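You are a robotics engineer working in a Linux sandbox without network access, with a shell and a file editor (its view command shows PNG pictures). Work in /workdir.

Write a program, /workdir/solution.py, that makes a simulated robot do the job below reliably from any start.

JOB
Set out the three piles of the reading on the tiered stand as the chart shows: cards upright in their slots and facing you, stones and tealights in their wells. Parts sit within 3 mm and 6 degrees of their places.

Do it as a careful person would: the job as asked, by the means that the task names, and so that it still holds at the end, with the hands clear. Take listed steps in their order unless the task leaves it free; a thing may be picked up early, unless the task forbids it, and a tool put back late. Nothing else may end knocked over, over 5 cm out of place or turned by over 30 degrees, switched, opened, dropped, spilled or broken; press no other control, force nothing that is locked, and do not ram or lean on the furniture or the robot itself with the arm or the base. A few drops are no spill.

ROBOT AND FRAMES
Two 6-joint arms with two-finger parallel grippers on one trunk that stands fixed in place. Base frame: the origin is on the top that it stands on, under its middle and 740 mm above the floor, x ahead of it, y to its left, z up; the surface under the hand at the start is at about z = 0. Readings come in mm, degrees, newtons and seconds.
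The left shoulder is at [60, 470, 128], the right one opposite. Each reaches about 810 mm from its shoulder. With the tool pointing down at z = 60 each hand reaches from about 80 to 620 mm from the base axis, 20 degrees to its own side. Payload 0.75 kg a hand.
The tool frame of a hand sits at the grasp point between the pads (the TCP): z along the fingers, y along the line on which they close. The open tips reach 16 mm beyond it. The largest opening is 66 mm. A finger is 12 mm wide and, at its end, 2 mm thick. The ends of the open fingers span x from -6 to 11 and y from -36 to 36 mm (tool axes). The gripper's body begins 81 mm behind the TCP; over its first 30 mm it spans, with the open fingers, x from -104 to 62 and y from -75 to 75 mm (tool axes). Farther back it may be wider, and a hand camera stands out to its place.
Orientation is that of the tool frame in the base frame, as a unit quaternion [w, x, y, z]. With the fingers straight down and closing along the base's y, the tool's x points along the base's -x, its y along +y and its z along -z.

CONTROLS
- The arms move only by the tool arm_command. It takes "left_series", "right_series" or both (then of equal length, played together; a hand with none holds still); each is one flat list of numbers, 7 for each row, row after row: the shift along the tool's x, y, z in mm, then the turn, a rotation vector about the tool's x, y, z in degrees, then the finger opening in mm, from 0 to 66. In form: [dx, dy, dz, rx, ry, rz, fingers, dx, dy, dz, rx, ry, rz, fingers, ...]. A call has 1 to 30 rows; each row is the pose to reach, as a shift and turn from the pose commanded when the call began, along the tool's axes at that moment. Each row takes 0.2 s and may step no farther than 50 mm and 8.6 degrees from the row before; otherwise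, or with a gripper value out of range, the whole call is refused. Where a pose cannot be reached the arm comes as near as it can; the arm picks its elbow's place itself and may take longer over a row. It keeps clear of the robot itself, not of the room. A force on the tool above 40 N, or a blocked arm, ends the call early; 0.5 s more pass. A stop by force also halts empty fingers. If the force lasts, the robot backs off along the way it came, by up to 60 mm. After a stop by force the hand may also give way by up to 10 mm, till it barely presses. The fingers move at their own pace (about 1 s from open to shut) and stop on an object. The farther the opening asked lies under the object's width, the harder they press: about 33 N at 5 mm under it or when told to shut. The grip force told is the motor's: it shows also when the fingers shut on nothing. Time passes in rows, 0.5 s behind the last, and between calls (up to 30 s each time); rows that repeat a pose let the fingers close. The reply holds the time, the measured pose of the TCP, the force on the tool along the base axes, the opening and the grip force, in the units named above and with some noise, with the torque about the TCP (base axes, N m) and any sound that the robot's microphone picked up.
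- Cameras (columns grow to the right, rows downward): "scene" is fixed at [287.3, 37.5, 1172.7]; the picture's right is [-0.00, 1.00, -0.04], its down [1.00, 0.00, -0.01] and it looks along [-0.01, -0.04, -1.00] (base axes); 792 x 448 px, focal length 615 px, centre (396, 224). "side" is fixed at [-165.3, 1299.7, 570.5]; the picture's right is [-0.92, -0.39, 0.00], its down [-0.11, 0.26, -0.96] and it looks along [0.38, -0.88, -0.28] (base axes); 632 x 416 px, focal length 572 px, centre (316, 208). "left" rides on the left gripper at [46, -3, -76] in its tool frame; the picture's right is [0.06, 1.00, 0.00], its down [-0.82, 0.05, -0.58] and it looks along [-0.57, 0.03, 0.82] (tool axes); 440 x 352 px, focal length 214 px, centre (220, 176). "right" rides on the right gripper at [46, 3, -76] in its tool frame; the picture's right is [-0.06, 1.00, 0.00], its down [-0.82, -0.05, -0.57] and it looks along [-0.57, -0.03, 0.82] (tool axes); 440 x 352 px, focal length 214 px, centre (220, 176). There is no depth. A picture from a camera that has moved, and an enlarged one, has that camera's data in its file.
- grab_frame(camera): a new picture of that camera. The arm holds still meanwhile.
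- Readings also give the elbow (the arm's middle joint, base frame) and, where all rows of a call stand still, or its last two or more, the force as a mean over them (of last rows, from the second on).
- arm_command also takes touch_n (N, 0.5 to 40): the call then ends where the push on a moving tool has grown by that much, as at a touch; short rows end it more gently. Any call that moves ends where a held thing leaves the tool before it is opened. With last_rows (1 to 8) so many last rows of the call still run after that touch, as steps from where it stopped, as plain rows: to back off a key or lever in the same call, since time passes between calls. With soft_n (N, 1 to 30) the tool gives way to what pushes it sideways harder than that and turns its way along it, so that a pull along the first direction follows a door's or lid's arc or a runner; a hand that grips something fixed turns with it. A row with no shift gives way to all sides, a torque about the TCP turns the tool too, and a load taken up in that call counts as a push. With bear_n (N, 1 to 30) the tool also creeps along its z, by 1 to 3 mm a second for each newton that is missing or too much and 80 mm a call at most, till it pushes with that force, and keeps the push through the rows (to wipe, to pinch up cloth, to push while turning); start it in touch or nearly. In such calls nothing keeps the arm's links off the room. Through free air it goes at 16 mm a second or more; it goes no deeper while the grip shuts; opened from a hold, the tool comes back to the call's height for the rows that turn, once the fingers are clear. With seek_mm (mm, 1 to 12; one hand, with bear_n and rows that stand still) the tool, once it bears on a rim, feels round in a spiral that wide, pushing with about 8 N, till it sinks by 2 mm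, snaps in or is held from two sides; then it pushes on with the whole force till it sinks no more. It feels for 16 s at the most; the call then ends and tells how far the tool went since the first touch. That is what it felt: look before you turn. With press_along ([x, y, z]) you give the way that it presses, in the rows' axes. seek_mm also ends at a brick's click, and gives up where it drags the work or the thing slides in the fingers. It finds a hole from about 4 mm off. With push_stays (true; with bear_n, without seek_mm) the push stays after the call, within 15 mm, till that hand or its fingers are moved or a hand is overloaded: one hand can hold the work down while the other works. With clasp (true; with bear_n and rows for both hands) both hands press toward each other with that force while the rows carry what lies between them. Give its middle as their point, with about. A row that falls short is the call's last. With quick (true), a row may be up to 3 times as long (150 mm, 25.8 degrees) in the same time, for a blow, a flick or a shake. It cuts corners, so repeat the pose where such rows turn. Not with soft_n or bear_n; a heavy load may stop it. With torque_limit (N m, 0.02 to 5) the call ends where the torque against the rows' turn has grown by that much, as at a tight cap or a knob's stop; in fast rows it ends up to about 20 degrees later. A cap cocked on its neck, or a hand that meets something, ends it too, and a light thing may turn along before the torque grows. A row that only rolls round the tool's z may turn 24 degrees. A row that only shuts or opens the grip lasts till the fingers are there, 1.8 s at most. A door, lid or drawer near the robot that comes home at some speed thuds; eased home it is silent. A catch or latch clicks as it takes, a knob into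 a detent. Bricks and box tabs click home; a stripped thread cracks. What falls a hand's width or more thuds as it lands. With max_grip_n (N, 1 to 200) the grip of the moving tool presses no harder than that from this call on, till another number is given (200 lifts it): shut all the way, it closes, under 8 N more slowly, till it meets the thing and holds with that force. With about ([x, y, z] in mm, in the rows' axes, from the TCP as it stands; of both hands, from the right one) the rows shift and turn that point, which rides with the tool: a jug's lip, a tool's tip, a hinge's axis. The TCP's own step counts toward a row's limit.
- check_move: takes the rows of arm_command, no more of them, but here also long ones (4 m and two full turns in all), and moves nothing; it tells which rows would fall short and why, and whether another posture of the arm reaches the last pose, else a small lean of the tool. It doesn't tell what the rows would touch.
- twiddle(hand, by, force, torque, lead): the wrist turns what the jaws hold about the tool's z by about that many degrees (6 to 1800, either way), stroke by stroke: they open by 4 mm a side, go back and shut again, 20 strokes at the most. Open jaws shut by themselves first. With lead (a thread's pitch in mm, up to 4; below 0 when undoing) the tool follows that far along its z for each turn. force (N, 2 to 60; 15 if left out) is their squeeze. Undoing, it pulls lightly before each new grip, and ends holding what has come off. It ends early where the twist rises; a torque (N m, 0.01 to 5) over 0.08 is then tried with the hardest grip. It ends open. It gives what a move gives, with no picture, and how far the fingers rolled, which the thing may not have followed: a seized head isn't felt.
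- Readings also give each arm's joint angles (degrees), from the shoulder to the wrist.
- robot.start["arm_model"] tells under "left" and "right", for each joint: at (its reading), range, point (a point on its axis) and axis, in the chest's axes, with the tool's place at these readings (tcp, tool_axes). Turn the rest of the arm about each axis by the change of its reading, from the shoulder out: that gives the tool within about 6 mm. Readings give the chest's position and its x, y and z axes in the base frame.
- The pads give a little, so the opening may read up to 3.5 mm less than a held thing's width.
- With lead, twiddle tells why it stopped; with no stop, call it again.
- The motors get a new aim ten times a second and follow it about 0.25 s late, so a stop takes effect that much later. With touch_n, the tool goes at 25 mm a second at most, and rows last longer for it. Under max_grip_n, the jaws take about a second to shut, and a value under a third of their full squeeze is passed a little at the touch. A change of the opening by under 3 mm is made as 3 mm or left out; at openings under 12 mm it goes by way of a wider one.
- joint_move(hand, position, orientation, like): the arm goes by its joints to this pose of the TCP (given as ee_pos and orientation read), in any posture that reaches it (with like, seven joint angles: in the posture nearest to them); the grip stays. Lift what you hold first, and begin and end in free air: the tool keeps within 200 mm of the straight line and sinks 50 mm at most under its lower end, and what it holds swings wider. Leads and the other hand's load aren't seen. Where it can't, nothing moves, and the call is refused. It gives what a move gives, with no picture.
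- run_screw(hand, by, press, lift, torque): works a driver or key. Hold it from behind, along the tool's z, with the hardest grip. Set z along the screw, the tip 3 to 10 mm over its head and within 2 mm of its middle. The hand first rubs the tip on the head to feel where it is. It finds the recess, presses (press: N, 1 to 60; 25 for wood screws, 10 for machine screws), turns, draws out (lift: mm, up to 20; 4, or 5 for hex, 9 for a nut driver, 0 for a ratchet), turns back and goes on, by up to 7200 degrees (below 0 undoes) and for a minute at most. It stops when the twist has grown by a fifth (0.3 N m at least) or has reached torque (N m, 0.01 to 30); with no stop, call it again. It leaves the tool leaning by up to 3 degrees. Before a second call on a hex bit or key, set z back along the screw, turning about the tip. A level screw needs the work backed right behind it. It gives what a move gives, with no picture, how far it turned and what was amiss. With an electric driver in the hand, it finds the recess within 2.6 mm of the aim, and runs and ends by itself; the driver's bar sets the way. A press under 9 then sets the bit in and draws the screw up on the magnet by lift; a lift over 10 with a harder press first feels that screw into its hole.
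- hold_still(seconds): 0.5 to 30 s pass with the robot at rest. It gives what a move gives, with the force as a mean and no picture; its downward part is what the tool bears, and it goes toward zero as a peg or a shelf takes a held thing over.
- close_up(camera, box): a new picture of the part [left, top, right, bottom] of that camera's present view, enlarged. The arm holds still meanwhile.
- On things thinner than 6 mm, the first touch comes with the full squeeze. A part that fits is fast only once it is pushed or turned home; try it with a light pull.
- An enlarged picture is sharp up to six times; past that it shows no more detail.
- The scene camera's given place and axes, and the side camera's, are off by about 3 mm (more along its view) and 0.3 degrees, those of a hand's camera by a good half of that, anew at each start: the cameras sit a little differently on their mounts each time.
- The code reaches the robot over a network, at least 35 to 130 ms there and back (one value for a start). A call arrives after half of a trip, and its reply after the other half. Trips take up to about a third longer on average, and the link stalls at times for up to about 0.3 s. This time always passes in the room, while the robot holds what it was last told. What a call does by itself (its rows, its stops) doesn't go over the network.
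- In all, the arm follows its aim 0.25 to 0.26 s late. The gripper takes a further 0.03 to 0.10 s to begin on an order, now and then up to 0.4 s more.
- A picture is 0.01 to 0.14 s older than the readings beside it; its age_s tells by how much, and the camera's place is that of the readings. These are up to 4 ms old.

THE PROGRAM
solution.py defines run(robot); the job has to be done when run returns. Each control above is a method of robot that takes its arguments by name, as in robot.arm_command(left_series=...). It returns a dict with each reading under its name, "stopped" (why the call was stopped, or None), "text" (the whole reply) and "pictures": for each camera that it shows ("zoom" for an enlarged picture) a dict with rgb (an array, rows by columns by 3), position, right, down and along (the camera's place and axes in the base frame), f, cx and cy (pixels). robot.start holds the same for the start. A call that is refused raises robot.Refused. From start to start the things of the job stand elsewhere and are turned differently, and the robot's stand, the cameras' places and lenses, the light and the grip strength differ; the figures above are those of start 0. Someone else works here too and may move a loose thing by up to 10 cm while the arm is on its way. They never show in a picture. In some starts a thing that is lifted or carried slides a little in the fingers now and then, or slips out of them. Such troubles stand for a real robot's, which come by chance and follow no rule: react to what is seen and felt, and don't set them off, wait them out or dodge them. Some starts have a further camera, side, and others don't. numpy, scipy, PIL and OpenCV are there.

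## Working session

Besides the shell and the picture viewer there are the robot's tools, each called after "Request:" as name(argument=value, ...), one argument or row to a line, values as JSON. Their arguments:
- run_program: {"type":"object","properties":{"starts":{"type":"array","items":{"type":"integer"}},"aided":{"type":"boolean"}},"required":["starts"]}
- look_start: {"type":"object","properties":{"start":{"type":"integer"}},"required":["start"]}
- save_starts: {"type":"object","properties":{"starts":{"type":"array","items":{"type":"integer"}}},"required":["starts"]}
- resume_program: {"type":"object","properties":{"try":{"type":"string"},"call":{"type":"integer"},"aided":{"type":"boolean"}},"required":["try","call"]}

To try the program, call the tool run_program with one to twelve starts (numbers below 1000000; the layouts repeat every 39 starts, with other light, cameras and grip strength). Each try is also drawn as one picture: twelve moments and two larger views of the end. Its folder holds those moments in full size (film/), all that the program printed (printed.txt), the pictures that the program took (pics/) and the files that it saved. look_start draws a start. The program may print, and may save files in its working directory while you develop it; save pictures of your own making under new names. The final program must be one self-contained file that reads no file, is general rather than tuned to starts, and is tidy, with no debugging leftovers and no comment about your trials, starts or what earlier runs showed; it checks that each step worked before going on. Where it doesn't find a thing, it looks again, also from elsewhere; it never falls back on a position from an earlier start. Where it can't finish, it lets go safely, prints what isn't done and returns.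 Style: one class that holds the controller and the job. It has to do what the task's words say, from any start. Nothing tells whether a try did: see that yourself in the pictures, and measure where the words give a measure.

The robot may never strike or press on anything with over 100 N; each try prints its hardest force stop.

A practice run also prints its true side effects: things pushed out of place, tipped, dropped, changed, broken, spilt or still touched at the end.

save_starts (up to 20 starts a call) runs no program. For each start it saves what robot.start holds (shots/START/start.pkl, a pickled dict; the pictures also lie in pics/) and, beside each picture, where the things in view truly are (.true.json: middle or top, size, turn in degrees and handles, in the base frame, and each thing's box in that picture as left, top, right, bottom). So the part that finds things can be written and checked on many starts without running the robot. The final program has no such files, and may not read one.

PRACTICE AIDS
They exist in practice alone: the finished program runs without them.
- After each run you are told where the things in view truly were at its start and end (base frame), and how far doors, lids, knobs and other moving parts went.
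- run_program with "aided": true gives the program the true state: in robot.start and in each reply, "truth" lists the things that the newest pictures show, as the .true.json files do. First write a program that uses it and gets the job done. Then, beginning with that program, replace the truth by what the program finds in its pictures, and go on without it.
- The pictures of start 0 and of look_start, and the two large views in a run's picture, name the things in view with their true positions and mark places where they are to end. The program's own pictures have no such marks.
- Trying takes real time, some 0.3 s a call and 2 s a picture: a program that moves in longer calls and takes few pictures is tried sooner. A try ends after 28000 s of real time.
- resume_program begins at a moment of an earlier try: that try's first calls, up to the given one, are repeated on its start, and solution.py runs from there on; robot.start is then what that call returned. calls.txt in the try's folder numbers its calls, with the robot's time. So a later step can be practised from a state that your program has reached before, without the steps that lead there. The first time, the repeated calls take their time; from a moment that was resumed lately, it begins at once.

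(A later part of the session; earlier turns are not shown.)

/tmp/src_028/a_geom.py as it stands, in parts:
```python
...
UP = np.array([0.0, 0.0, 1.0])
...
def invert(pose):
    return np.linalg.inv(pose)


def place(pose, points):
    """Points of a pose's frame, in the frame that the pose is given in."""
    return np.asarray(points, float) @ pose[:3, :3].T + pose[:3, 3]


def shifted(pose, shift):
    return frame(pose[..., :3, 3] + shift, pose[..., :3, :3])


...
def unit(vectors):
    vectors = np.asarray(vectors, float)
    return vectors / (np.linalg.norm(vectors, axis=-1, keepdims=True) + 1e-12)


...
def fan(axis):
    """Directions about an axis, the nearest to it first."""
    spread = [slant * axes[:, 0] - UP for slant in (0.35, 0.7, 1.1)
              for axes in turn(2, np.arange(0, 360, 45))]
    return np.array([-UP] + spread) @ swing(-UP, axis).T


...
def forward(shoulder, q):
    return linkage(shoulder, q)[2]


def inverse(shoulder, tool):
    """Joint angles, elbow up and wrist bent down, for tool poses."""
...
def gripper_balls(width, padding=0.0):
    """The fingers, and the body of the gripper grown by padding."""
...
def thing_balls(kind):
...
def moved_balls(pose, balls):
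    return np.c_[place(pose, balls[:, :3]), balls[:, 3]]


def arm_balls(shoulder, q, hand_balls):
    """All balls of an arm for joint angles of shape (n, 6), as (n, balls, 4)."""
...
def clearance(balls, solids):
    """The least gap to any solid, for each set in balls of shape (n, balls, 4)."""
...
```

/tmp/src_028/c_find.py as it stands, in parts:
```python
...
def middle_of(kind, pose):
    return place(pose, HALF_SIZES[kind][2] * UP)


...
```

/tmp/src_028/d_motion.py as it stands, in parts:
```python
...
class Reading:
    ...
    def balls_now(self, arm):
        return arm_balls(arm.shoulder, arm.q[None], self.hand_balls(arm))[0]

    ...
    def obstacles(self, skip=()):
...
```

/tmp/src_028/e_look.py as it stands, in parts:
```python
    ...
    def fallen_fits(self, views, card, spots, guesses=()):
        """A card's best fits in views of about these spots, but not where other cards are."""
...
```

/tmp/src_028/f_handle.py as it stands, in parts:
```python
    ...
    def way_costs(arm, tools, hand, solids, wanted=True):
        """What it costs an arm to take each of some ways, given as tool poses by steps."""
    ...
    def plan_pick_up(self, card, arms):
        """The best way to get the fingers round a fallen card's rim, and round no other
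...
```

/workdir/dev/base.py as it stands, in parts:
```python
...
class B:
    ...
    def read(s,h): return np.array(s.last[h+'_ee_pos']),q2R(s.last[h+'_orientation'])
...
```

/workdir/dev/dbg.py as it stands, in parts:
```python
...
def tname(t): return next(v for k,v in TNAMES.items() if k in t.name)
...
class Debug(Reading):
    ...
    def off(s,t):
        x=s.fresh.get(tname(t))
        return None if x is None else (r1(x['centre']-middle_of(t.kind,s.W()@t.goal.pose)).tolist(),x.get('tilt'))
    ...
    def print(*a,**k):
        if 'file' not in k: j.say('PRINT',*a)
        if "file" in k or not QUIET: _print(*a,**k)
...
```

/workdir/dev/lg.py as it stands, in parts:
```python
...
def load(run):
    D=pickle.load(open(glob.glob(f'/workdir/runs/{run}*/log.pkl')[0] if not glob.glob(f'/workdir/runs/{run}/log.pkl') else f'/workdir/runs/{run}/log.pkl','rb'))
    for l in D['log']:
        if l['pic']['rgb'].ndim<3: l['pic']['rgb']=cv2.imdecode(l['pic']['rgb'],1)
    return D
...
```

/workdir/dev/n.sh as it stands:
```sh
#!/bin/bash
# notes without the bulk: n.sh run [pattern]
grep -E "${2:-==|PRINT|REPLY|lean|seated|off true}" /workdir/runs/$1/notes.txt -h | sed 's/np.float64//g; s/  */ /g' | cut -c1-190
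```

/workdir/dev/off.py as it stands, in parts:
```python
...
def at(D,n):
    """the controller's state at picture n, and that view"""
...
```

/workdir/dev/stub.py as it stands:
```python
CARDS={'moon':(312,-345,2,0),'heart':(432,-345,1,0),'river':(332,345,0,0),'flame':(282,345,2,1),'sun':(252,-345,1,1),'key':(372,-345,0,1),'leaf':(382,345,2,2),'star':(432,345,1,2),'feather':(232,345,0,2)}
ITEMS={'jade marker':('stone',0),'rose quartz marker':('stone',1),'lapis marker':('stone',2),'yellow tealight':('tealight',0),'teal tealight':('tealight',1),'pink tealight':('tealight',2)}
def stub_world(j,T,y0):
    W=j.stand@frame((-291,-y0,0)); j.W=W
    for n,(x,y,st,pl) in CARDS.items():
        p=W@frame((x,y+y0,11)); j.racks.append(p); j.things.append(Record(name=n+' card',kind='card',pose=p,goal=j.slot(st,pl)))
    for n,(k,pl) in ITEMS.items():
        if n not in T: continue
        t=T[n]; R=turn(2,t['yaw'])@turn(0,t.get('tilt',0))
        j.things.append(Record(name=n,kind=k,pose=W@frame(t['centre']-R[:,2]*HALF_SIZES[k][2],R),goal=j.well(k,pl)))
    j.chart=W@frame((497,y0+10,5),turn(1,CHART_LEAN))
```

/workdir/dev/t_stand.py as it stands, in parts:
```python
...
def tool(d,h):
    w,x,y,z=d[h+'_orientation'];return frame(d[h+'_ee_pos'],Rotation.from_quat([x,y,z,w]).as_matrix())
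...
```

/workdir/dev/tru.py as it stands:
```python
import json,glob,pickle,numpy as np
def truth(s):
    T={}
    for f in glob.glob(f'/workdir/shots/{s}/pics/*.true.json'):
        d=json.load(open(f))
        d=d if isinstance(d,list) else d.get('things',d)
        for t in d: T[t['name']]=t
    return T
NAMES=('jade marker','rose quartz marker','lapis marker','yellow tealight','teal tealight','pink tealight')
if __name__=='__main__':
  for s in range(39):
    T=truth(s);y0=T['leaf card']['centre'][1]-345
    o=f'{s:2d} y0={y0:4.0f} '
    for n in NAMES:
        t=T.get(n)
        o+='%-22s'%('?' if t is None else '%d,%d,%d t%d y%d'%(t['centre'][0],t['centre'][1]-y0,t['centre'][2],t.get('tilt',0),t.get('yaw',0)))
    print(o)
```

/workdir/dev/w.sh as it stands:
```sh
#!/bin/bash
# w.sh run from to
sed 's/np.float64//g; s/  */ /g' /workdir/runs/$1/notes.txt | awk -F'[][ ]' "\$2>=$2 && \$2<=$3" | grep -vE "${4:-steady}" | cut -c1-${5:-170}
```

```bash
cd /workdir && cat > dev/t50.py <<'E'
exec(open('/workdir/dev/off.py').read())
D=load('028_start33'); j,v=at(D,176); arm=j.arms[1]
card=next(c for c in j.things if tname(c)=='key card'); card.fallen=True
fits=j.fallen_fits([v],card,[middle_of('card',card.pose)],[card.pose]); card.pose=fits[0].pose
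leg=j.plan_pick_up(card,[arm]); T=card.pose@leg.grip; print(T[:3,3],inverse(arm.shoulder,T),leg.rise)
steps=-leg.rise*unit(fan(-UP)); arm.tool=T; arm.held=card; arm.grip=leg.grip
ways = np.array([shifted(arm.tool, share * steps) for share in (0.15, 0.3, 0.6, 1)])
load_ = moved_balls(invert(arm.tool) @ card.pose, thing_balls("card"))
costs = j.way_costs(arm, ways, np.vstack([gripper_balls(0.0), load_]), j.obstacles())
print(costs); k=(costs + 0.1 * np.arange(len(costs))).argmin(); print(k,steps[k]); 
for s in np.linspace(0,1,9): print(inverse(arm.shoulder,shifted(T,s*steps[k])))
# the arms in start 26
D=load('028_start26'); j,v=at(D,181)
L,R=j.arms; a,b=[j.balls_now(x) for x in j.arms]
d=np.linalg.norm(a[:,None,:3]-b[:,:3],axis=-1)-a[:,None,3]-b[:,3]
for k in np.argsort(d.ravel())[:4]:
    i,m=np.unravel_index(k,d.shape); print(d[i,m].round(),'left',i,len(a),a[i],place(invert(L.tool),a[i,:3]),'right',m,len(b),b[m],place(invert(R.tool),b[m,:3]))
print(L.q,R.q); j,v=at(D,182); print(j.arms[0].q,j.arms[1].q)
E
python3 dev/t50.py; python3 dev/lg.py 028_start26 "181,182" 2
```

```text
[139.72 -72.95  25.89] [ 66.02  10.82 128.26  67.67  25.53 154.63] 156.0
[  inf   inf   inf   inf   inf   inf   inf   inf   inf   inf   inf   inf   inf   inf   inf   inf   inf   inf   inf   inf 37.91   inf   inf   inf   inf]
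20 [ 81.62 -81.62 104.94]
[ 66.02  10.82 128.26  67.67  25.53 154.63]
[ 63.51   8.08 128.73  63.12  28.01 157.64]
[ 60.92   5.47 128.94  59.09  30.75 160.13]
[ 58.26   3.01 128.89  55.57  33.75 162.14]
[ 55.54   0.73 128.56  52.54  36.94 163.68]
[ 52.77  -1.34 127.97  49.95  40.31 164.82]
[ 49.96  -3.2  127.12  47.74  43.82 165.61]
[ 47.13  -4.82 126.01  45.87  47.42 166.1 ]
[ 44.29  -6.19 124.66  44.3   51.09 166.35]
-8.0 left 60 111 [296.5  103.17 246.9   19.  ] [ -95.  -12. -124.] right 29 83 [294.09  91.6  241.49   2.17] [ 6.63 34.97 10.  ]
-8.0 left 60 111 [296.5  103.17 246.9   19.  ] [ -95.  -12. -124.] right 28 83 [298.8   90.37 244.33   2.17] [ 1.   34.97 10.  ]
-8.0 left 60 111 [296.5  103.17 246.9   19.  ] [ -95.  -12. -124.] right 26 83 [297.12  93.61 238.68   1.5 ] [ 5.95 34.3  14.5 ]
-8.0 left 60 111 [296.5  103.17 246.9   19.  ] [ -95.  -12. -124.] right 25 83 [301.26  92.54 241.18   1.5 ] [ 1.  34.3 14.5]
[-52.91  11.12  87.72  19.81 111.71  38.64] [ 72.24  15.22  83.92 -32.96  35.46  93.21]
[-50.22  16.95  78.1   20.3  110.56  43.35] [ 74.95  19.22  80.44 -22.51  30.77  81.55]
```

View /workdir/view/m.png

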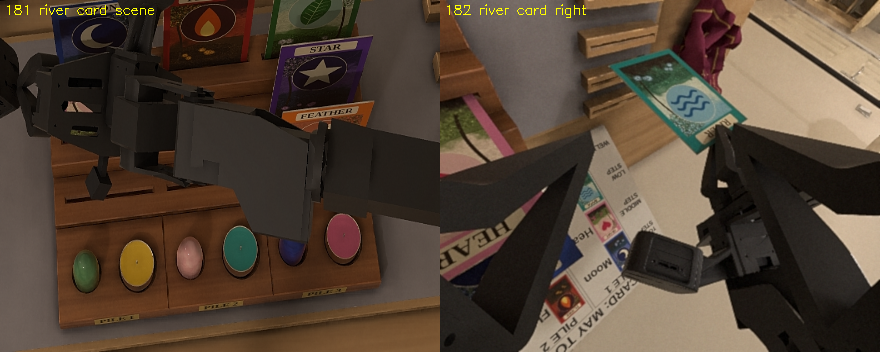

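```bash
cd /workdir && cat > dev/t51.py <<'E'
exec(open('/workdir/dev/off.py').read())
D=load('028_start33'); j,v=at(D,176); arm=j.arms[1]
for q in ([90.5,15,132.7,-108.3,39,-139.6],):
    T=forward(arm.base,np.array(q)); print(T)
    for s in np.linspace(0,156,9):
        q=inverse(arm.base,shifted(T,s*UP)); b=arm_balls(arm.base,q[None],gripper_balls(0.,6.)); print(s,q,clearance(b[:,:-3],j.obstacles()[:2]))
E
python3 dev/t51.py; python3 dev/lg.py 028_start33 "173,176,177" 3; cat > /tmp/probe.py <<'E'
E
```

```text
[[ -0.77   0.23   0.59 175.65]
 [  0.61   0.53   0.59 -56.85]
 [ -0.18   0.82  -0.55  38.45]
 [  0.     0.     0.     1.  ]]
0.0 [  90.5   15.   132.7 -108.3   39.  -139.6] [40.04]
19.5 [  90.5    11.47  132.27 -103.5    37.91 -145.73] [40.04]
39.0 [  90.5     8.14  131.56  -98.34   37.15 -152.24] [40.04]
58.5 [  90.5     5.03  130.59  -92.93   36.75 -159.  ] [40.04]
78.0 [  90.5     2.16  129.35  -87.43   36.73 -165.86] [40.04]
97.5 [  90.5    -0.45  127.87  -81.99   37.11 -172.65] [40.04]
117.0 [  90.5    -2.8   126.14  -76.77   37.86 -179.24] [40.04]
136.5 [ 90.5   -4.87 124.18 -71.86  38.96 174.5 ] [40.04]
156.0 [ 90.5   -6.68 121.99 -67.34  40.35 168.64] [40.04]
```

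View /workdir/view/m.png

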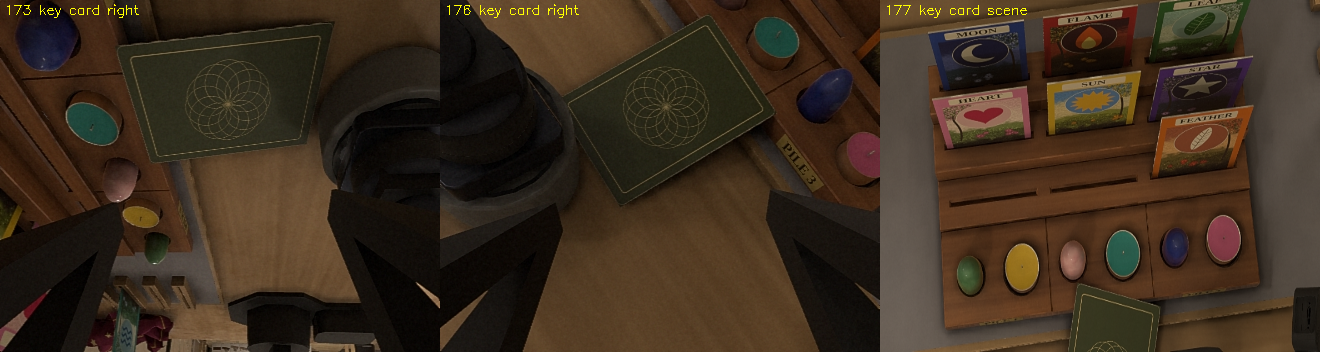

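```bash
cd /workdir && cat > solution.py <<'E'
import numpy as np
def run(robot):
    def show(r):
        print({k:v for k,v in r.items() if k not in ('pictures','text') and not k.startswith(('left','chest'))}); print(r['text'].split('t:')[0][:600], '|', r['text'][-300:].replace('\n','; '))
    rows=[x for i in range(1,29) for x in (0,0,-i*1.0,0,0,8*i,66)]
    show(robot.arm_command(right_series=rows))
    r=robot.arm_command(right_series=[0,0,0,0,0,-8,66,0,0,0,0,0,-16,66]); print(r['right_joint angles'],r['right_ee_pos'],r['stopped'])
E
```

```text
(no output)
```

Request:
run_program(
  starts=[0],
  aided=true,
)

```text
start 0: the program ran to its end; ended at 6 s after 2 calls; force stops 0; side effects: none; picture: runs/029_start0/film.png
truly, at the start (base frame, mm): moon card middle [312.0, -345.0, 82.0], turned -90.0 degrees; flame card middle [282.0, 345.0, 82.0], turned -90.0 degrees; leaf card middle [382.0, 345.0, 82.0], turned -90.0 degrees; heart card middle [432.0, -345.0, 82.0], turned -90.0 degrees; sun card middle [252.0, -345.0, 82.0], turned -90.0 degrees; star card middle [432.0, 345.0, 82.0], turned -90.0 degrees; river card middle [332.0, 345.0, 82.0], turned -90.0 degrees; key card middle [372.0, -345.0, 82.0], turned -90.0 degrees; feather card middle [232.0, 345.0, 82.0], turned -90.0 degrees; jade marker middle [486.0, -107.0, 14.0], turned 76.0 degrees; yellow tealight middle [310.0, 231.0, 17.0], turned 137.0 degrees; rose quartz marker middle [235.0, 248.0, 30.0], turned 148.0 degrees; teal tealight middle [243.0, -237.0, 17.0], turned 90.0 degrees; lapis marker middle [506.0, 347.0, 21.0], turned -114.0 degrees; pink tealight middle [468.0, -173.0, 13.0], turned -48.0 degrees; sun cloth middle [439.0, 564.0, 25.0], its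 own corners [[325.0, 579.0, 54.0], [368.0, 530.0, 1.0], [598.0, 545.0, 15.0], [463.0, 706.0, 12.0]], 31% lying open
truly, at the end (base frame, mm): moon card middle [312.0, -345.0, 82.0], turned -90.0 degrees; flame card middle [282.0, 345.0, 82.0], turned -90.0 degrees; leaf card middle [382.0, 345.0, 82.0], turned -90.0 degrees; heart card middle [432.0, -345.0, 82.0], turned -90.0 degrees; sun card middle [252.0, -345.0, 82.0], turned -90.0 degrees; star card middle [432.0, 345.0, 82.0], turned -90.0 degrees; river card middle [332.0, 345.0, 82.0], turned -90.0 degrees; key card middle [372.0, -345.0, 82.0], turned -90.0 degrees; feather card middle [232.0, 345.0, 82.0], turned -90.0 degrees; jade marker middle [486.0, -107.0, 14.0], turned 76.0 degrees; yellow tealight middle [310.0, 231.0, 17.0], turned 137.0 degrees; rose quartz marker middle [235.0, 248.0, 30.0], turned 148.0 degrees; teal tealight middle [243.0, -237.0, 17.0], turned 90.0 degrees; lapis marker middle [506.0, 347.0, 21.0], turned -114.0 degrees; pink tealight middle [468.0, -173.0, 13.0], turned -48.0 degrees; sun cloth middle [439.0, 564.0, 25.0], its own corners [[325.0, 579.0, 54.0], [368.0, 530.0, 1.0], [598.0, 545.0, 15.0], [463.0, 706.0, 12.0]], 31% lying open
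': [11.0, 153.0]}, {'name': 'leaf card', 'centre': [382.0, 345.0, 82.0], 'size': [97.0, 1.0, 142.0], 'yaw': -90.0, 'tilt': 0, 'foot_top_z': [11.0, 153.0]}, {'name': 'heart card', 'centre': [432.0, -345.0, 82.0], 'size': [97.0, 1.0, 142.0], 'yaw': -90.0, 'tilt': 0, 'foot_top_z': [11.0, 153.0]}, {'name': 'sun card', 'centre': [252.0, -345.0, 82.0], 'size': [97.0, 1.0, 142.0], 'yaw': -90.0, 'tilt': 0, 'foot_top_z': [11.0, 153.0]}, {'name': 'star card', 'centre': [432.0, 345.0, 82.0], 'size': [97.0, 1.0, 142.0], 'yaw': -90.0, 'tilt': 0, 'foot_top_z': [11.0, 153.0]}, {'name': 'river card', 'centre': [332.0, 345.0, 82.0], 'size': [97.0, 1.0, 142.0], 'yaw': -90.0, 'tilt': 0, 'foot_top_z': [11.0, 153.0]}, {'name': 'key card', 'centre': [372.0, -345.0, 82.0], 'size': [97.0, 1.0, 142.0], 'yaw': -90.0, 'tilt': 0, 'foot_top_z': [11.0, 153.0]}, {'name': 'feather card', 'centre': [232.0, 345.0, 82.0], 'size': [97.0, 1.0, 142.0], 'yaw': -90.0, 'tilt': 0, 'foot_top_z': [11.0, 153.0]}, {'name': 'jade marker', 'centre': [486.0, -107.0, 14.0], 'size': [29.0, 29.0, 42.0], 'yaw': 76.0, 'tilt': 89, 'foot_top_z': [-4.0, 32.0]}, {'name': 'yellow tealight', 'centre': [310.0, 231.0, 17.0], 'size': [39.0, 39.0, 15.0], 'yaw': 137.0, 'tilt': 0, 'foot_top_z': [9.0, 24.0]}, {'name': 'rose quartz marker', 'centre': [235.0, 248.0, 30.0], 'size': [29.0, 29.0, 42.0], 'yaw': 148.0, 'tilt': 0, 'foot_top_z': [9.0, 51.0]}, {'name': 'teal tealight', 'centre': [243.0, -237.0, 17.0], 'size': [39.0, 39.0, 15.0], 'yaw': 90.0, 'tilt': 0, 'foot_top_z': [9.0, 24.0]}, {'name': 'lapis marker', 'centre': [506.0, 347.0, 21.0], 'size': [29.0, 29.0, 42.0], 'yaw': -114.0, 'tilt': 0, 'foot_top_z': [0.0, 42.0]}, {'name': 'pink tealight', 'centre': [468.0, -173.0, 13.0], 'size': [39.0, 39.0, 15.0], 'yaw': -48.0, 'tilt': 20, 'foot_top_z':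 [-3.0, 30.0]}, {'name': 'sun cloth', 'centre': [439.0, 564.0, 25.0], 'corners': [[293.0, 506.0, 27.0], [405.0, 468.0, 15.0], [599.0, 559.0, 8.0], [463.0, 706.0, 12.0]], 'top_z': 72.0, 'own_corners': [[325.0, 579.0, 54.0], [368.0, 530.0, 1.0], [598.0, 545.0, 15.0], [463.0, 706.0, 12.0]], 'lies_open': 0.31}]}
 | ut of reach, approached as far as the arm can: row 20 (row 20: joint 6 at its end (1 is at the shoulder); short by 1.0 mm and 7.0 degrees); right joints allow a turn about the tool's z of: [0.0, -350.0]; chest position: [0.1, -0.0, 128.2]; chest axes: [[1.0, 0.0, 0.0], [0.0, 1.0, 0.0], [0.0, 0.0, 1.0]]
[22.5, -5.4, 0.0, 78.6, 0.0, 107.9, 160.0] [350.3, -349.9, 319.5] None
```

```bash
cd /workdir && for f in runs/02[48]_*/notes.txt; do grep -B1 "ANCHOR" $f | grep -A1 -vE "ANCHOR|DROPPED|REPLY|^--|LOST|scene" | grep ANCHOR | sed "s|^|$f |"; done | cut -c1-140 | head -20; echo; dev/n.sh 028_start31 "== plan|== pickup|DONE|hand_over|PRINT|DROPPED" | cut -c1-120 | sed -n '13,200p' | awk '{print $1,$2,$5,$6,$7,$8,$9,$10, $(NF-2),$(NF-1),$NF}' | head -80
```

```text
runs/024_start17/notes.txt [493 t=762 p122] ANCHOR right [ 0.1  0.  -0.  -0.  -0.1  0.1]
runs/024_start36/notes.txt [544 t=876 p124] ANCHOR right [ 1.5 -0.1  0.3 -0.9 -0.3  1.4]
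runs/028_start10/notes.txt [156 t=250 p54] ANCHOR left [ 0.2 -0.1  0.1 -0.1 -0.   0.1]
runs/028_start11/notes.txt [185 t=305 p60] ANCHOR left [ 0.1 -0.1  0.  -0.   0.   0.1]
runs/028_start11/notes.txt [632 t=1033 p148] ANCHOR right [ 4.7 -0.1 -0.1 -2.2 -1.   4.4]
runs/028_start14/notes.txt [220 t=353 p66] ANCHOR left [ 0.  -0.2  0.1  0.  -0.   0. ]
runs/028_start19/notes.txt [190 t=314 p61] ANCHOR left [0. 0. 0. 0. 0. 0.]
runs/028_start2/notes.txt [224 t=378 p66] ANCHOR left [ 0.1  0.  -0.1 -0.   0.1  0.1]
runs/028_start2/notes.txt [278 t=474 p80] ANCHOR right [ 1.6 -0.1 -0.1 -1.4 -0.8  1.4]
runs/028_start22/notes.txt [123 t=215 p42] ANCHOR left [ 0.  -0.  -0.   0.   0.1 -0.1]
runs/028_start26/notes.txt [835 t=1336 p191] ANCHOR right [-2.1  0.1 -0.6  1.   0.8 -2.4]
runs/028_start31/notes.txt [203 t=338 p67] ANCHOR right [-0.1 -0.  -0.   0.   0.  -0.1]
runs/028_start31/notes.txt [824 t=1461 p201] ANCHOR right [-1.4 -0.1  0.2  0.6  0.6 -1.3]
runs/028_start6/notes.txt [101 t=176 p41] ANCHOR right [-0.  -0.1  0.   0.   0.  -0. ]

[264 t=444 DONE teal tealight [ 0.4 2.8 -0.1, 0.5], 0)
[268 t=454 plan jade marker right 0.8 goal 220.3 -223.3 -10.
[293 t=497 DONE jade marker [-0.4 -0.3 1.4] -0.0, 0.0], 0)
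[293 t=497 plan moon card right 3.3 goal -462.9 -56. ]
[326 t=543 plan moon card left 0.2 goal [-1.5 2.4 -0.4]
[364 t=595 DONE moon card [-0.5 -2.6 -0.7] -1.2, -0.0], 0)
[364 t=595 plan leaf card left 2.9 goal 8.2 463.5 -56.1]
[414 t=659 DONE leaf card [-0.4 0.8 0. 0.9, -0.0], 0)
[414 t=659 plan heart card right 2.2 goal 105.5 -462.4 -30.
[425 t=685 DROPPED at [ 452.1 -223.6 260.6] 452.1 -223.6 260.6]
[429 t=689 dropped on purpose    dropped on purpose
[446 t=739 pickup heart card right 5.4 w 446.3 -303.2 28.2]
[452 t=771 pickup heart card right 5.4 w 446.4 -303.2 27.9]
[484 t=845 plan heart card left 1.7 goal -39.8 -236.3 -24.
[515 t=894 plan heart card left 0.2 goal [-1.8 -0.1 -0.1]
[550 t=942 DONE heart card [-0.3 -1.2 -0.2] -0.1, -0.0], 0)
[550 t=942 plan star card left 1.9 goal 463.7 -31. ]
[587 t=994 plan star card right 0.1 goal 1.5 -0. ]
[624 t=1047 plan star card right 0.2 goal [-1.2 0.9 0.6]
[664 t=1096 DONE star card [0.4 0.6 0.8] -0.1, -0.0], 1)
[664 t=1096 plan feather card left 1.4 goal [-56.3 463.1 -6.2]
[694 t=1141 DONE feather card [-0.2 -0.1 0.1] 0.9, -0.0], 0)
[694 t=1141 plan flame card left 1.0 goal [-89.8 345. -56.1]
[705 t=1165 DROPPED at [324. 13.5 241.7]  [324. 13.5 241.7]
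[709 t=1170 dropped on purpose    dropped on purpose
[726 t=1225 pickup flame card left 2.7 w 55.8] tilt 9
[734 t=1268 pickup flame card left 2.7 w 55.9] tilt 9
[745 t=1306 hand_over from left pad [17. 6.1] pad [17. 6.1]
[779 t=1386 plan flame card left 0.9 goal 0.4 -0.1 0.9]
[812 t=1436 DONE flame card [0.1 0.4 0.4] 0.9, 0.0], 0)
[812 t=1436 plan sun card right 0.5 goal -344.9 -31. ]
[820 t=1455 the fingers have missed the middle of pile 2
[823 t=1460 plan sun card right 0.6 goal -70.4 -345.6 -31.
[880 t=1528 plan sun card left 0.4 goal [1.1 3. 0.8]
[913 t=1577 DONE sun card [-0. 0.8 0.2] 2.0, 0.0], 0)
[913 t=1577 plan key card right 0.1 goal 86.2 -344.5 -6.1]
[1077 t=1749 DONE key card [1.2 2.8 0.8] -0.1, -0.0], 1)
[1077 t=1749 plan river card left 0.0 goal 43.7 227.3 -5.9]
[1112 t=1800 DONE river card [-0.5 -0.7 -0.3] 0.9, -0.0], 0)
[1119 t=1818 DONE rose quartz marker [-0.2 0.7 -0.1, -0.0], 0)
[1119 t=1818 DONE yellow tealight [0.2 0.5 0.4] -0.2, 0.5], 0)
[1124 t=1832 DONE pink tealight [0.6 1.2 1.9] 0.8, 0.5], 0)
[1128 t=1840 DONE teal tealight [ 0.2 -0.3 -0.2, 0.5], 0)
[1133 t=1850 DONE jade marker [-0.6 -0.1 1.3] -0.1, -0.0], 0)
[1135 t=1854 DONE moon card [ 0.5 -0.7 -1.2, -0.0], 0)
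[1141 t=1868 DONE heart card [0.5 0. 0.3] -0.2, -0.0], 0)
[1146 t=1876 DONE feather card [-0.1 0.6 -0.2] 0.9, 0.0], 0)
[1149 t=1884 DONE flame card [-0.1 1.1 0.1] 0.8, 0.0], 0)
[1151 t=1885 DONE sun card [0.1 1.7 0.1] 1.8, 0.0], 0)
[1156 t=1978 DONE key card [-1.5 0.4 -0.1] -0.1, -0.0], 1)
[1159 t=2011 DONE river card [-0.4 1.5 -0. 0.9, -0.0], 0)
[1159 t=2011 plan lapis marker right 3.8 goal [-2. 1. 0.7]
[1171 t=2032 the right arm was stopped in the commanded po
[1176 t=2040 plan lapis marker right 11.4 ('stop', 0.])) z [0.37,
[1203 t=2087 plan lapis marker left 15.3 ('stop', z [0.0, 0
[1229 t=2126 plan lapis marker left 3.0 goal [-110.3 217.9 -25.
[1296 t=2215 DONE lapis marker [-0.7 -0.4 1.4] -1.1, 0.0], 0)
[1296 t=2215 plan leaf card right 0.3 goal 5.9 0.6 -0.4]
[1329 t=2258 DONE leaf card [0.3 0.6 0.2] -0.1, 0.0], 0)
[1329 t=2258 plan star card right 0.8 goal 5.9 0.1 -0.4]
[1362 t=2302 DONE star card [ 1. -1.9 -1.1, 0.0], 0)
[1369 t=2320 DONE rose quartz marker [-0. 0.2 -0.1, -0.0], 0)
[1369 t=2320 DONE yellow tealight [ 0.7 0.4 -0.2, 0.5], 0)
[1374 t=2334 DONE pink tealight [0.4 1.3 1.9] 0.8, 0.5], 0)
[1379 t=2346 DONE teal tealight [ 0.5 0.2 -0.2, 0.5], 0)
[1385 t=2362 DONE jade marker [-0.5 0. 0.4] -1.1, -0.0], 0)
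[1390 t=2375 DONE lapis marker [-0.9 -0.8 0.9] -1.1, 0.0], 0)
[1393 t=2382 DONE moon card [ 0.6 -1.1 -1.1, -0.0], 0)
[1395 t=2384 DONE heart card [0.1 0.4 0.1] -0.1, -0.0], 0)
[1398 t=2391 DONE feather card [ 0.1 0.3 -0.1, 0.0], 0)
[1401 t=2398 DONE flame card [0.6 1. 0.2] 0.9, 0.0], 0)
[1403 t=2400 DONE sun card [-0.1 1.7 0.1] 1.9, 0.0], 0)
[1407 t=2403 DONE river card [-0.5 0.9 0. 0.9, -0.0], 0)
[1412 t=2471 DONE leaf card [-0. 0. -0.1] -0.1, 0.0], 0)
[1416 t=2534 DONE star card [-0.2 -1.7 -0.3] -1.1, 0.0], 0)
[1416 t=2534 plan key card right 0.6 goal [-4.4 0.9 -0.3]
[1471 t=2596 plan key card left 0.2 goal [0.9 1.3 0.9]
[1506 t=2646 plan key card left 0.4 goal [-2.2 -1.2 -0.1]
[1541 t=2697 plan key card left 0.2 goal [-1. -0.2 0.1]
[1571 t=2744 plan key card left 0.2 goal [-0.4 0.7 0.3]
```

```bash
cd /workdir && dev/w.sh 028_start31 1128 1135 "xxx" 150; dev/w.sh 028_start31 1159 1161 xxx 150; echo; dev/w.sh 028_start11 622 634 steady 150; grep -E "^ *6(2[89]|3[0-3]) " runs/028_start11/calls.txt; echo; dev/w.sh 028_start31 812 826 steady 150;  grep -E "^ *8(2[0-6]) " runs/028_start31/calls.txt; dev/w.sh 028_start26 828 838 steady 150; dev/w.sh 024_start36 538 546 steady 150
```

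```text
[1128 t=1840 p249] steady right 44 0.63 [ 0.2 0.3 0.5 0.1 -0.1 -0.1]
[1128 t=1840 p249] fit part lapis marker right 71 0.59 err [-1.8 0.1 0.7] tilt 96.8/0
[1128 t=1840 p249] == NO PLAN lapis marker [-2. 1. 0.7] 96.8 true ([-0.2, 0.9, 0.0], 0)
[1128 t=1840 p249] == DONE teal tealight [ 0.2 -0.3 -0.1] 0.5 true ([-0.2, -0.2, 0.5], 0)
[1131 t=1848 p250] steady left 45 0.88 [ 0.3 0.1 -1.2 0.1 -0.2 0. ]
[1133 t=1850 p251] steady left 41 0.75 [-1.1 0. -0.9 0.1 0.3 -0. ]
[1133 t=1850 p251] fit part jade marker left 98 0.99 err [-0.4 0. 1.3] tilt 0.3/0
[1133 t=1850 p251] == DONE jade marker [-0.6 -0.1 1.3] 0.3 true ([-0.2, -0.1, -0.0], 0)
[1135 t=1854 p252] fit card moon card left 204 0.72 err [1.6 0.5 0. ] tilt 0.1/0
[1135 t=1854 p252] fit card moon card left 211 0.75 err [1.3 0.5 0. ] tilt 0.1/0
[1135 t=1854 p252] == DONE moon card [ 0.5 -0.7 0. ] 0.1 true ([-0.9, -1.2, -0.0], 0)
[1159 t=2011 p260] fit card river card left 314 0.82 err [0.1 0.6 0.6] tilt 0.5/0
[1159 t=2011 p260] fit card river card left 307 0.81 err [0.5 0.6 0. ] tilt 0.4/0
[1159 t=2011 p260] == DONE river card [-0.4 1.5 -0. ] 0.4 true ([-0.9, 0.9, -0.0], 0)
[1159 t=2011 p260] == plan lapis marker right 3.8 goal z [0.58, -0.53, -0.62] at [224. -84.3 40.7] off [-2. 1. 0.7]

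[622 t=1012 p146] scene 235 0.95 [-0.11, 0.01, -0.01]
[624 t=1019 p146] == DROPPED at [330.2 -8.3 239.3]
[624 t=1019 p146] ANCHOR left [0. 0. 0. 0. 0. 0.]
[625 t=1020 p146] ANCHOR right [ 0. 0. -0.1 -0. 0. 0. ]
[626 t=1021 p146] LOST sun card tool [329.2 -9.2 239.4]
[628 t=1025 p146] PRINT dropped on purpose
[629 t=1025 p147] scene 182 0.81 [-0.09, -0.07, -0.02]
[631 t=1030 p148] fit card sun card right 61 0.17 err [ -52.8 -381.4 -1.8] tilt 4.9/45
[632 t=1033 p148] ANCHOR right [ 4.7 -0.1 -0.1 -2.2 -1. 4.4]
628 1024.7 s arm_command
629 1024.8 s close_up
630 1030.3 s arm_command
631 1030.5 s grab_frame
632 1032.9 s arm_command
633 1033.9 s joint_move

[812 t=1436 p198] fit card flame card right 263 0.77 err [-0.3 -1. 0.8] tilt 0.1/0
[812 t=1436 p198] fit card flame card right 257 0.75 err [ 0.1 -0.6 0.4] tilt 0.1/0
[812 t=1436 p198] off true ([-0.0, 0.9, 0.0], 0)
[812 t=1436 p198] == DONE flame card [0.1 0.4 0.4] 0.1 true ([-0.0, 0.9, 0.0], 0)
[812 t=1436 p198] == RESULT flame card True
[812 t=1436 p198] == plan sun card right 0.5 goal z [0.0, 0.34, -0.94] at [ 253.7 -342.8 82. ] off [ -75.8 -344.9 -31. ]
[815 t=1444 p199] fit card sun card right 279 0.81 err [-0.2 1. -0. ] tilt 0.2/0
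[815 t=1444 p199] fit card sun card right 278 0.8 err [-0.3 1. 0. ] tilt 0.3/0
[818 t=1452 p199] shut 0.0 20.9 idle 21.0
[818 t=1452 p199] LOST sun card tool [ 253.8 -343.8 146.8]
[820 t=1455 p199] PRINT the fingers have missed the middle card of pile 2
[821 t=1455 p200] scene 193 0.97 [0.0, -0.0, 0.01]
[823 t=1460 p201] fit card sun card right 307 0.89 err [-1.1 -0.5 0.3] tilt 5.1/5
[823 t=1460 p201] fit card sun card right 302 0.87 err [-0.8 -0.3 -0.1] tilt 5.1/5
[823 t=1460 p201] == plan sun card right 0.6 goal z [-0.09, 0.34, -0.94] at [ 259.1 -343.6 81.9] off [ -70.4 -345.6 -31.1]
[824 t=1461 p201] ANCHOR right [-1.4 -0.1 0.2 0.6 0.6 -1.3]
820 1454.7 s arm_command
821 1454.7 s close_up
822 1460.2 s arm_command
823 1460.3 s grab_frame
824 1461.4 s arm_command
825 1462.3 s joint_move
826 1463.5 s arm_command
[830 t=1320 p190] fit card river card right 288 0.83 err [ 1. -2.8 -3. ] tilt 0.5/0
[830 t=1320 p190] fit card river card right 281 0.8 err [-0.4 -4.5 -1.3] tilt 0.0/0
[830 t=1320 p190] toss 12.0 tip -2.6 w 18.0 lean -0.0 true ([0.0, -0.1, -0.0], 0)
[832 t=1322 p191] fit card river card right 317 0.85 err [ 1. -2.8 -2.9] tilt 0.5/0
[832 t=1322 p191] fit card river card right 314 0.83 err [-0.3 -4.3 -1.5] tilt 0.0/0
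[832 t=1322 p191] off true ([0.0, -0.1, -0.0], 0)
[832 t=1322 p191] == DONE river card [-0.3 -4.4 -1.5] 0.0 true ([0.0, -0.1, -0.0], 0)
[832 t=1322 p191] == RESULT river card True
[832 t=1322 p191] == plan sun card right 0.1 goal z [0.01, 0.01, -1.0] at [ 256.9 -446. 81.8] off [ -75.6 -342.1 -31.2]
[835 t=1336 p191] ANCHOR right [-2.1 0.1 -0.6 1. 0.8 -2.4]
[838 t=1338 p192] fit card sun card right 320 0.91 err [ 4.1 1.9 -0.6] tilt 0.6/0
[838 t=1338 p192] fit card sun card right 314 0.89 err [ 3.9 1.9 -0.4] tilt 0.2/0
[539 t=861 p123] fit card flame card right 267 0.81 err [-0.8 -0.6 0.8] tilt 0.2/0
[539 t=861 p123] fit card flame card right 265 0.8 err [-0.1 0.1 0.2] tilt 0.3/0
[539 t=861 p123] toss 12.0 tip -3.4 w 18.1 lean 0.3 true ([-0.2, -1.4, -0.0], 0)
[541 t=863 p124] fit card flame card right 292 0.82 err [-1. -0.6 0.9] tilt 0.2/0
[541 t=863 p124] fit card flame card right 292 0.83 err [-0.1 0.2 0.1] tilt 0.3/0
[541 t=863 p124] off true ([-0.2, -1.4, -0.0], 0)
[541 t=863 p124] == DONE flame card [-0.3 -1.1 0.1] 0.3 true ([-0.2, -1.4, -0.0], 0)
[541 t=863 p124] == plan sun card right 0.1 goal z [0.0, 0.17, -0.98] at [ 250.5 -398.1 81.5] off [ -80.6 -346.6 -31.5]
[544 t=876 p124] ANCHOR right [ 1.5 -0.1 0.3 -0.9 -0.3 1.4]
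```

```bash
cd /workdir && python3 - <<'E' > /tmp/poses.txt
exec(open('/workdir/dev/off.py').read())
out=[]
for run,n,d in (('028_start11',149,[4.7,-0.1,-0.1,-2.2,-1,4.4]),('028_start26',192,[-2.1,0.1,-0.6,1.,0.8,-2.4]),('024_start36',125,[1.5,-0.1,0.3,-0.9,-0.3,1.4]),('028_start2',81,[1.6,-0.1,-0.1,-1.4,-0.8,1.4])):
    j,v=at(load(run),n); a=j.arms[1]; print(run,a.read_q,a.tool[:3,3],file=sys.stderr); out.append(a.read_q.round(2).tolist())
print(out)
E
cat /tmp/poses.txt; dev/w.sh 028_start22 488 503 steady 150
```

```text
[[1.38, -67.15, 126.92, 15.12, 96.16, 1.98], [-6.08, -60.82, 131.14, 5.96, 82.91, 22.95], [13.73, -63.63, 135.33, 6.1, 81.94, 64.68], [-23.3, -67.03, 141.07, 36.13, 77.79, -20.93]]
[488 t=888 p122] shut 0.2 30.6 idle 26.3
[490 t=892 p122] lifted lag [ 0.1 -0.7 0.9]
[491 t=892 p123] scene 349 0.98 [-0.01, 0.01, -0.01]
[494 t=899 p124] fit card flame card right 256 0.72 err [ 0.5 -1.3 -0.4] tilt 1.5/2
[494 t=899 p124] gauged foot-goal [ 3.8 2.1 41.6 0.5 1.4] sq 30.6
[496 t=901 p125] fit card flame card right 254 0.72 err [0.6 0.4 0.1] tilt 2.1/2
[496 t=901 p125] gauged foot-goal [ 2.2 3.2 25.1 0.8 1.9] sq 29.9
[497 t=902 p125] LOST flame card tool [384.7 -94.5 220.3]
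[499 t=905 p125] PRINT the top card of pile 2 has slipped
[500 t=905 p126] scene 291 0.9 [-0.02, -0.02, -0.0]
[503 t=912 p127] fit card flame card left 69 0.19 err [-94.3 336.8 -54. ] tilt 0.7/4028_start11 [  1.38 -67.15 126.92  15.12  96.16   1.98] [ 148.85 -414.75  274.05]
028_start26 [ -6.08 -60.82 131.14   5.96  82.91  22.95] [ 201.77 -465.19  249.4 ]
024_start36 [ 13.73 -63.63 135.33   6.1   81.94  64.68] [ 182.43 -414.53  231.59]
028_start2 [-23.3  -67.03 141.07  36.13  77.79 -20.93] [ 218.13 -418.81  242.27]
```

```bash
cd /workdir && python3 - <<'E'
import glob,re,collections,numpy as np
rows=[]
for f in sorted(glob.glob('runs/02[34678]_*/notes.txt')):
    kind=None; idle=None; d=collections.defaultdict(list)
    for l in open(f):
        if '== plan' in l or '== pickup' in l: kind='card' if 'card' in l else None
        elif '  shut' in l and kind:
            w,s,_,idle=l.split('shut')[1].split(); idle=float(idle)
            if float(w)<0.7: d[idle].append(float(s))
        elif 'gauged' in l and kind: d[idle].append(float(l.split('sq')[1]))
    for idle,v in d.items():
        v=np.array(v); rows.append((np.median(v)/idle,f.split('/')[1],idle,len(v),v.min(),np.percentile(v,10),np.median(v),v.max()))
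rows.sort()
for r in rows[:9]+rows[-3:]: print(round(r[0],3),*r[1:4],np.round(r[4:],1))
print(np.percentile([r[0] for r in rows],[0,5,25,50,75,100]).round(3), np.percentile([r[6]-r[2] for r in rows],[0,5,25,50,75,100]).round(1))
print('min/idle',sorted(round(r[4]/r[2],3) for r in rows)[:14])
E
grep -h "grip_force" runs/028_start22/printed.txt | head -2; grep -c . runs/028_start22/calls.txt
```

```text
1.182 023_start27 26.4 11 [29.6 29.8 31.2 33.6]
1.183 023_start21 25.7 47 [29.6 30.1 30.4 32.8]
1.188 023_start18 19.7 24 [23.  23.1 23.4 25.3]
1.192 023_start4 25.5 63 [29.5 29.9 30.4 33.7]
1.193 023_start33 20.7 125 [24.  24.3 24.7 26.7]
1.194 026_start1 25.8 7 [30.5 30.6 30.8 31.8]
1.204 027_start33 20.6 14 [23.3 24.2 24.8 26.6]
1.211 026_start31 20.4 20 [24.3 24.5 24.7 26.3]
1.211 028_start19 22.7 12 [26.8 26.8 27.5 29.4]
1.438 028_start14 22.4 17 [25.2 28.4 32.2 33.4]
1.454 023_start13 22.6 12 [25.4 26.4 32.8 33.7]
1.488 028_start6 16.8 27 [19.  24.3 25.  25.7]
[1.182 1.197 1.237 1.268 1.343 1.488] [ 3.7  4.2  5.6  6.6  7.7 10.2]
min/idle [np.float64(0.995), np.float64(1.121), np.float64(1.124), np.float64(1.125), np.float64(1.126), np.float64(1.131), np.float64(1.131), np.float64(1.135), np.float64(1.137), np.float64(1.141), np.float64(1.143), np.float64(1.143), np.float64(1.146), np.float64(1.151)]
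956
```

```bash
cd /workdir && cat > solution.py <<'E'
import numpy as np
def run(robot):
    for a in ('left','right'):
        out=[]
        def go(rows):
            r=robot.arm_command(**{a+'_series':[x for row in rows for x in row]}); return r[a+'_grip_force']
        for w in (66,16,16,26):
            go([(0,0,0,0,0,0,w)]*2)
            v=[go([(0,0,0,0,0,0,0)]*2)]
            for k in range(3):
                s=(-1)**k; v.append(go([(0,8*i*s,0,4*i*s,0,0,0) for i in range(1,5)]))
            go([(0,-8*i,0,-4*i,0,0,0) for i in range(1,5)])
            out.append(v)
        print(a,out)
E
```

```text
(no output)
```

Request:
run_program(
  starts=[14,22],
  aided=true,
)

```text
start 14: the program ran to its end; ended at 65 s after 48 calls; force stops 0; side effects: none; picture: runs/030_start14/film.png
truly, at the start (base frame, mm): moon card middle [312.0, -345.0, 82.0], turned -90.0 degrees; flame card middle [282.0, 345.0, 82.0], turned -90.0 degrees; leaf card middle [382.0, 345.0, 82.0], turned -90.0 degrees; heart card middle [432.0, -345.0, 82.0], turned -90.0 degrees; sun card middle [252.0, -345.0, 82.0], turned -90.0 degrees; star card middle [432.0, 345.0, 82.0], turned -90.0 degrees; river card middle [332.0, 345.0, 82.0], turned -90.0 degrees; key card middle [372.0, -345.0, 82.0], turned -90.0 degrees; feather card middle [232.0, 345.0, 82.0], turned -90.0 degrees; jade marker middle [375.0, -251.0, 30.0], turned -168.0 degrees; yellow tealight middle [356.0, 263.0, 17.0], turned -6.0 degrees; rose quartz marker middle [287.0, 457.0, 14.0], turned 6.0 degrees; teal tealight middle [230.0, -233.0, 17.0], turned 36.0 degrees; lapis marker middle [442.0, 38.0, 30.0], turned -140.0 degrees; pink tealight middle [431.0, -39.0, 17.0],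 turned -7.0 degrees; sun cloth middle [439.0, 564.0, 25.0], its own corners [[325.0, 579.0, 54.0], [368.0, 530.0, 1.0], [598.0, 545.0, 15.0], [463.0, 706.0, 12.0]], 31% lying open
truly, at the end (base frame, mm): moon card middle [312.0, -345.0, 82.0], turned -90.0 degrees; flame card middle [282.0, 345.0, 82.0], turned -90.0 degrees; leaf card middle [382.0, 345.0, 82.0], turned -90.0 degrees; heart card middle [432.0, -345.0, 82.0], turned -90.0 degrees; sun card middle [252.0, -345.0, 82.0], turned -90.0 degrees; star card middle [432.0, 345.0, 82.0], turned -90.0 degrees; river card middle [332.0, 345.0, 82.0], turned -90.0 degrees; key card middle [372.0, -345.0, 82.0], turned -90.0 degrees; feather card middle [232.0, 345.0, 82.0], turned -90.0 degrees; jade marker middle [375.0, -251.0, 30.0], turned -168.0 degrees; yellow tealight middle [356.0, 263.0, 17.0], turned -6.0 degrees; rose quartz marker middle [287.0, 457.0, 14.0], turned 6.0 degrees; teal tealight middle [230.0, -233.0, 17.0], turned 36.0 degrees; lapis marker middle [442.0, 38.0, 30.0], turned -140.0 degrees; pink tealight middle [431.0, -39.0, 17.0], turned -7.0 degrees; sun cloth middle [439.0, 564.0, 25.0], its own corners [[325.0, 579.0, 54.0], [368.0, 530.0, 1.0], [598.0, 545.0, 15.0], [463.0, 706.0, 12.0]], 31% lying open
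left [[26.1, 25.5, 26.0, 25.7], [26.2, 25.9, 25.5, 25.2], [25.6, 26.6, 25.3, 25.8], [26.0, 25.3, 25.1, 25.7]]
right [[23.5, 24.1, 23.5, 23.9], [26.0, 26.0, 26.1, 25.3], [26.1, 25.9, 26.4, 25.8], [26.3, 26.0, 25.6, 25.8]]

start 22: the program ran to its end; ended at 65 s after 48 calls; force stops 0; side effects: none; picture: runs/030_start22/film.png
truly, at the start (base frame, mm): moon card middle [312.0, -445.0, 82.0], turned -90.0 degrees; flame card middle [282.0, 245.0, 82.0], turned -90.0 degrees; leaf card middle [382.0, 245.0, 82.0], turned -90.0 degrees; heart card middle [432.0, -445.0, 82.0], turned -90.0 degrees; sun card middle [252.0, -445.0, 82.0], turned -90.0 degrees; star card middle [432.0, 245.0, 82.0], turned -90.0 degrees; river card middle [332.0, 245.0, 82.0], turned -90.0 degrees; key card middle [372.0, -445.0, 82.0], turned -90.0 degrees; feather card middle [232.0, 245.0, 82.0], turned -90.0 degrees; jade marker middle [335.0, -366.0, 30.0], turned -105.0 degrees; yellow tealight middle [277.0, 142.0, 17.0], turned -123.0 degrees; rose quartz marker middle [385.0, 133.0, 30.0], turned 124.0 degrees; teal tealight middle [446.0, -220.0, 17.0], turned 124.0 degrees; lapis marker middle [494.0, 191.0, 21.0], turned 60.0 degrees; pink tealight middle [462.0, -317.0, 16.0], turned -147.0 degrees; sun cloth middle [439.0, 464.0, 25.0], its own corners [[325.0, 479.0, 54.0], [368.0, 430.0, 1.0], [598.0, 445.0, 15.0], [463.0, 606.0, 12.0]], 31% lying open
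truly, at the end (base frame, mm): moon card middle [312.0, -445.0, 82.0], turned -90.0 degrees; flame card middle [282.0, 245.0, 82.0], turned -90.0 degrees; leaf card middle [382.0, 245.0, 82.0], turned -90.0 degrees; heart card middle [432.0, -445.0, 82.0], turned -90.0 degrees; sun card middle [252.0, -445.0, 82.0], turned -90.0 degrees; star card middle [432.0, 245.0, 82.0], turned -90.0 degrees; river card middle [332.0, 245.0, 82.0], turned -90.0 degrees; key card middle [372.0, -445.0, 82.0], turned -90.0 degrees; feather card middle [232.0, 245.0, 82.0], turned -90.0 degrees; jade marker middle [335.0, -366.0, 30.0], turned -105.0 degrees; yellow tealight middle [277.0, 142.0, 17.0], turned -123.0 degrees; rose quartz marker middle [385.0, 133.0, 30.0], turned 124.0 degrees; teal tealight middle [446.0, -220.0, 17.0], turned 124.0 degrees; lapis marker middle [494.0, 191.0, 21.0], turned 60.0 degrees; pink tealight middle [462.0, -317.0, 16.0], turned -147.0 degrees; sun cloth middle [439.0, 464.0, 25.0], its own corners [[325.0, 479.0, 54.0], [368.0, 430.0, 1.0], [598.0, 445.0, 15.0], [463.0, 606.0, 12.0]], 31% lying open
left [[25.7, 25.4, 26.0, 26.0], [26.1, 25.4, 26.0, 25.7], [26.1, 25.9, 25.9, 25.7], [25.4, 25.8, 25.3, 25.3]]
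right [[23.6, 23.1, 23.1, 23.3], [25.8, 26.2, 25.8, 26.0], [26.0, 25.5, 25.7, 25.6], [25.7, 25.7, 25.6, 25.6]]
```

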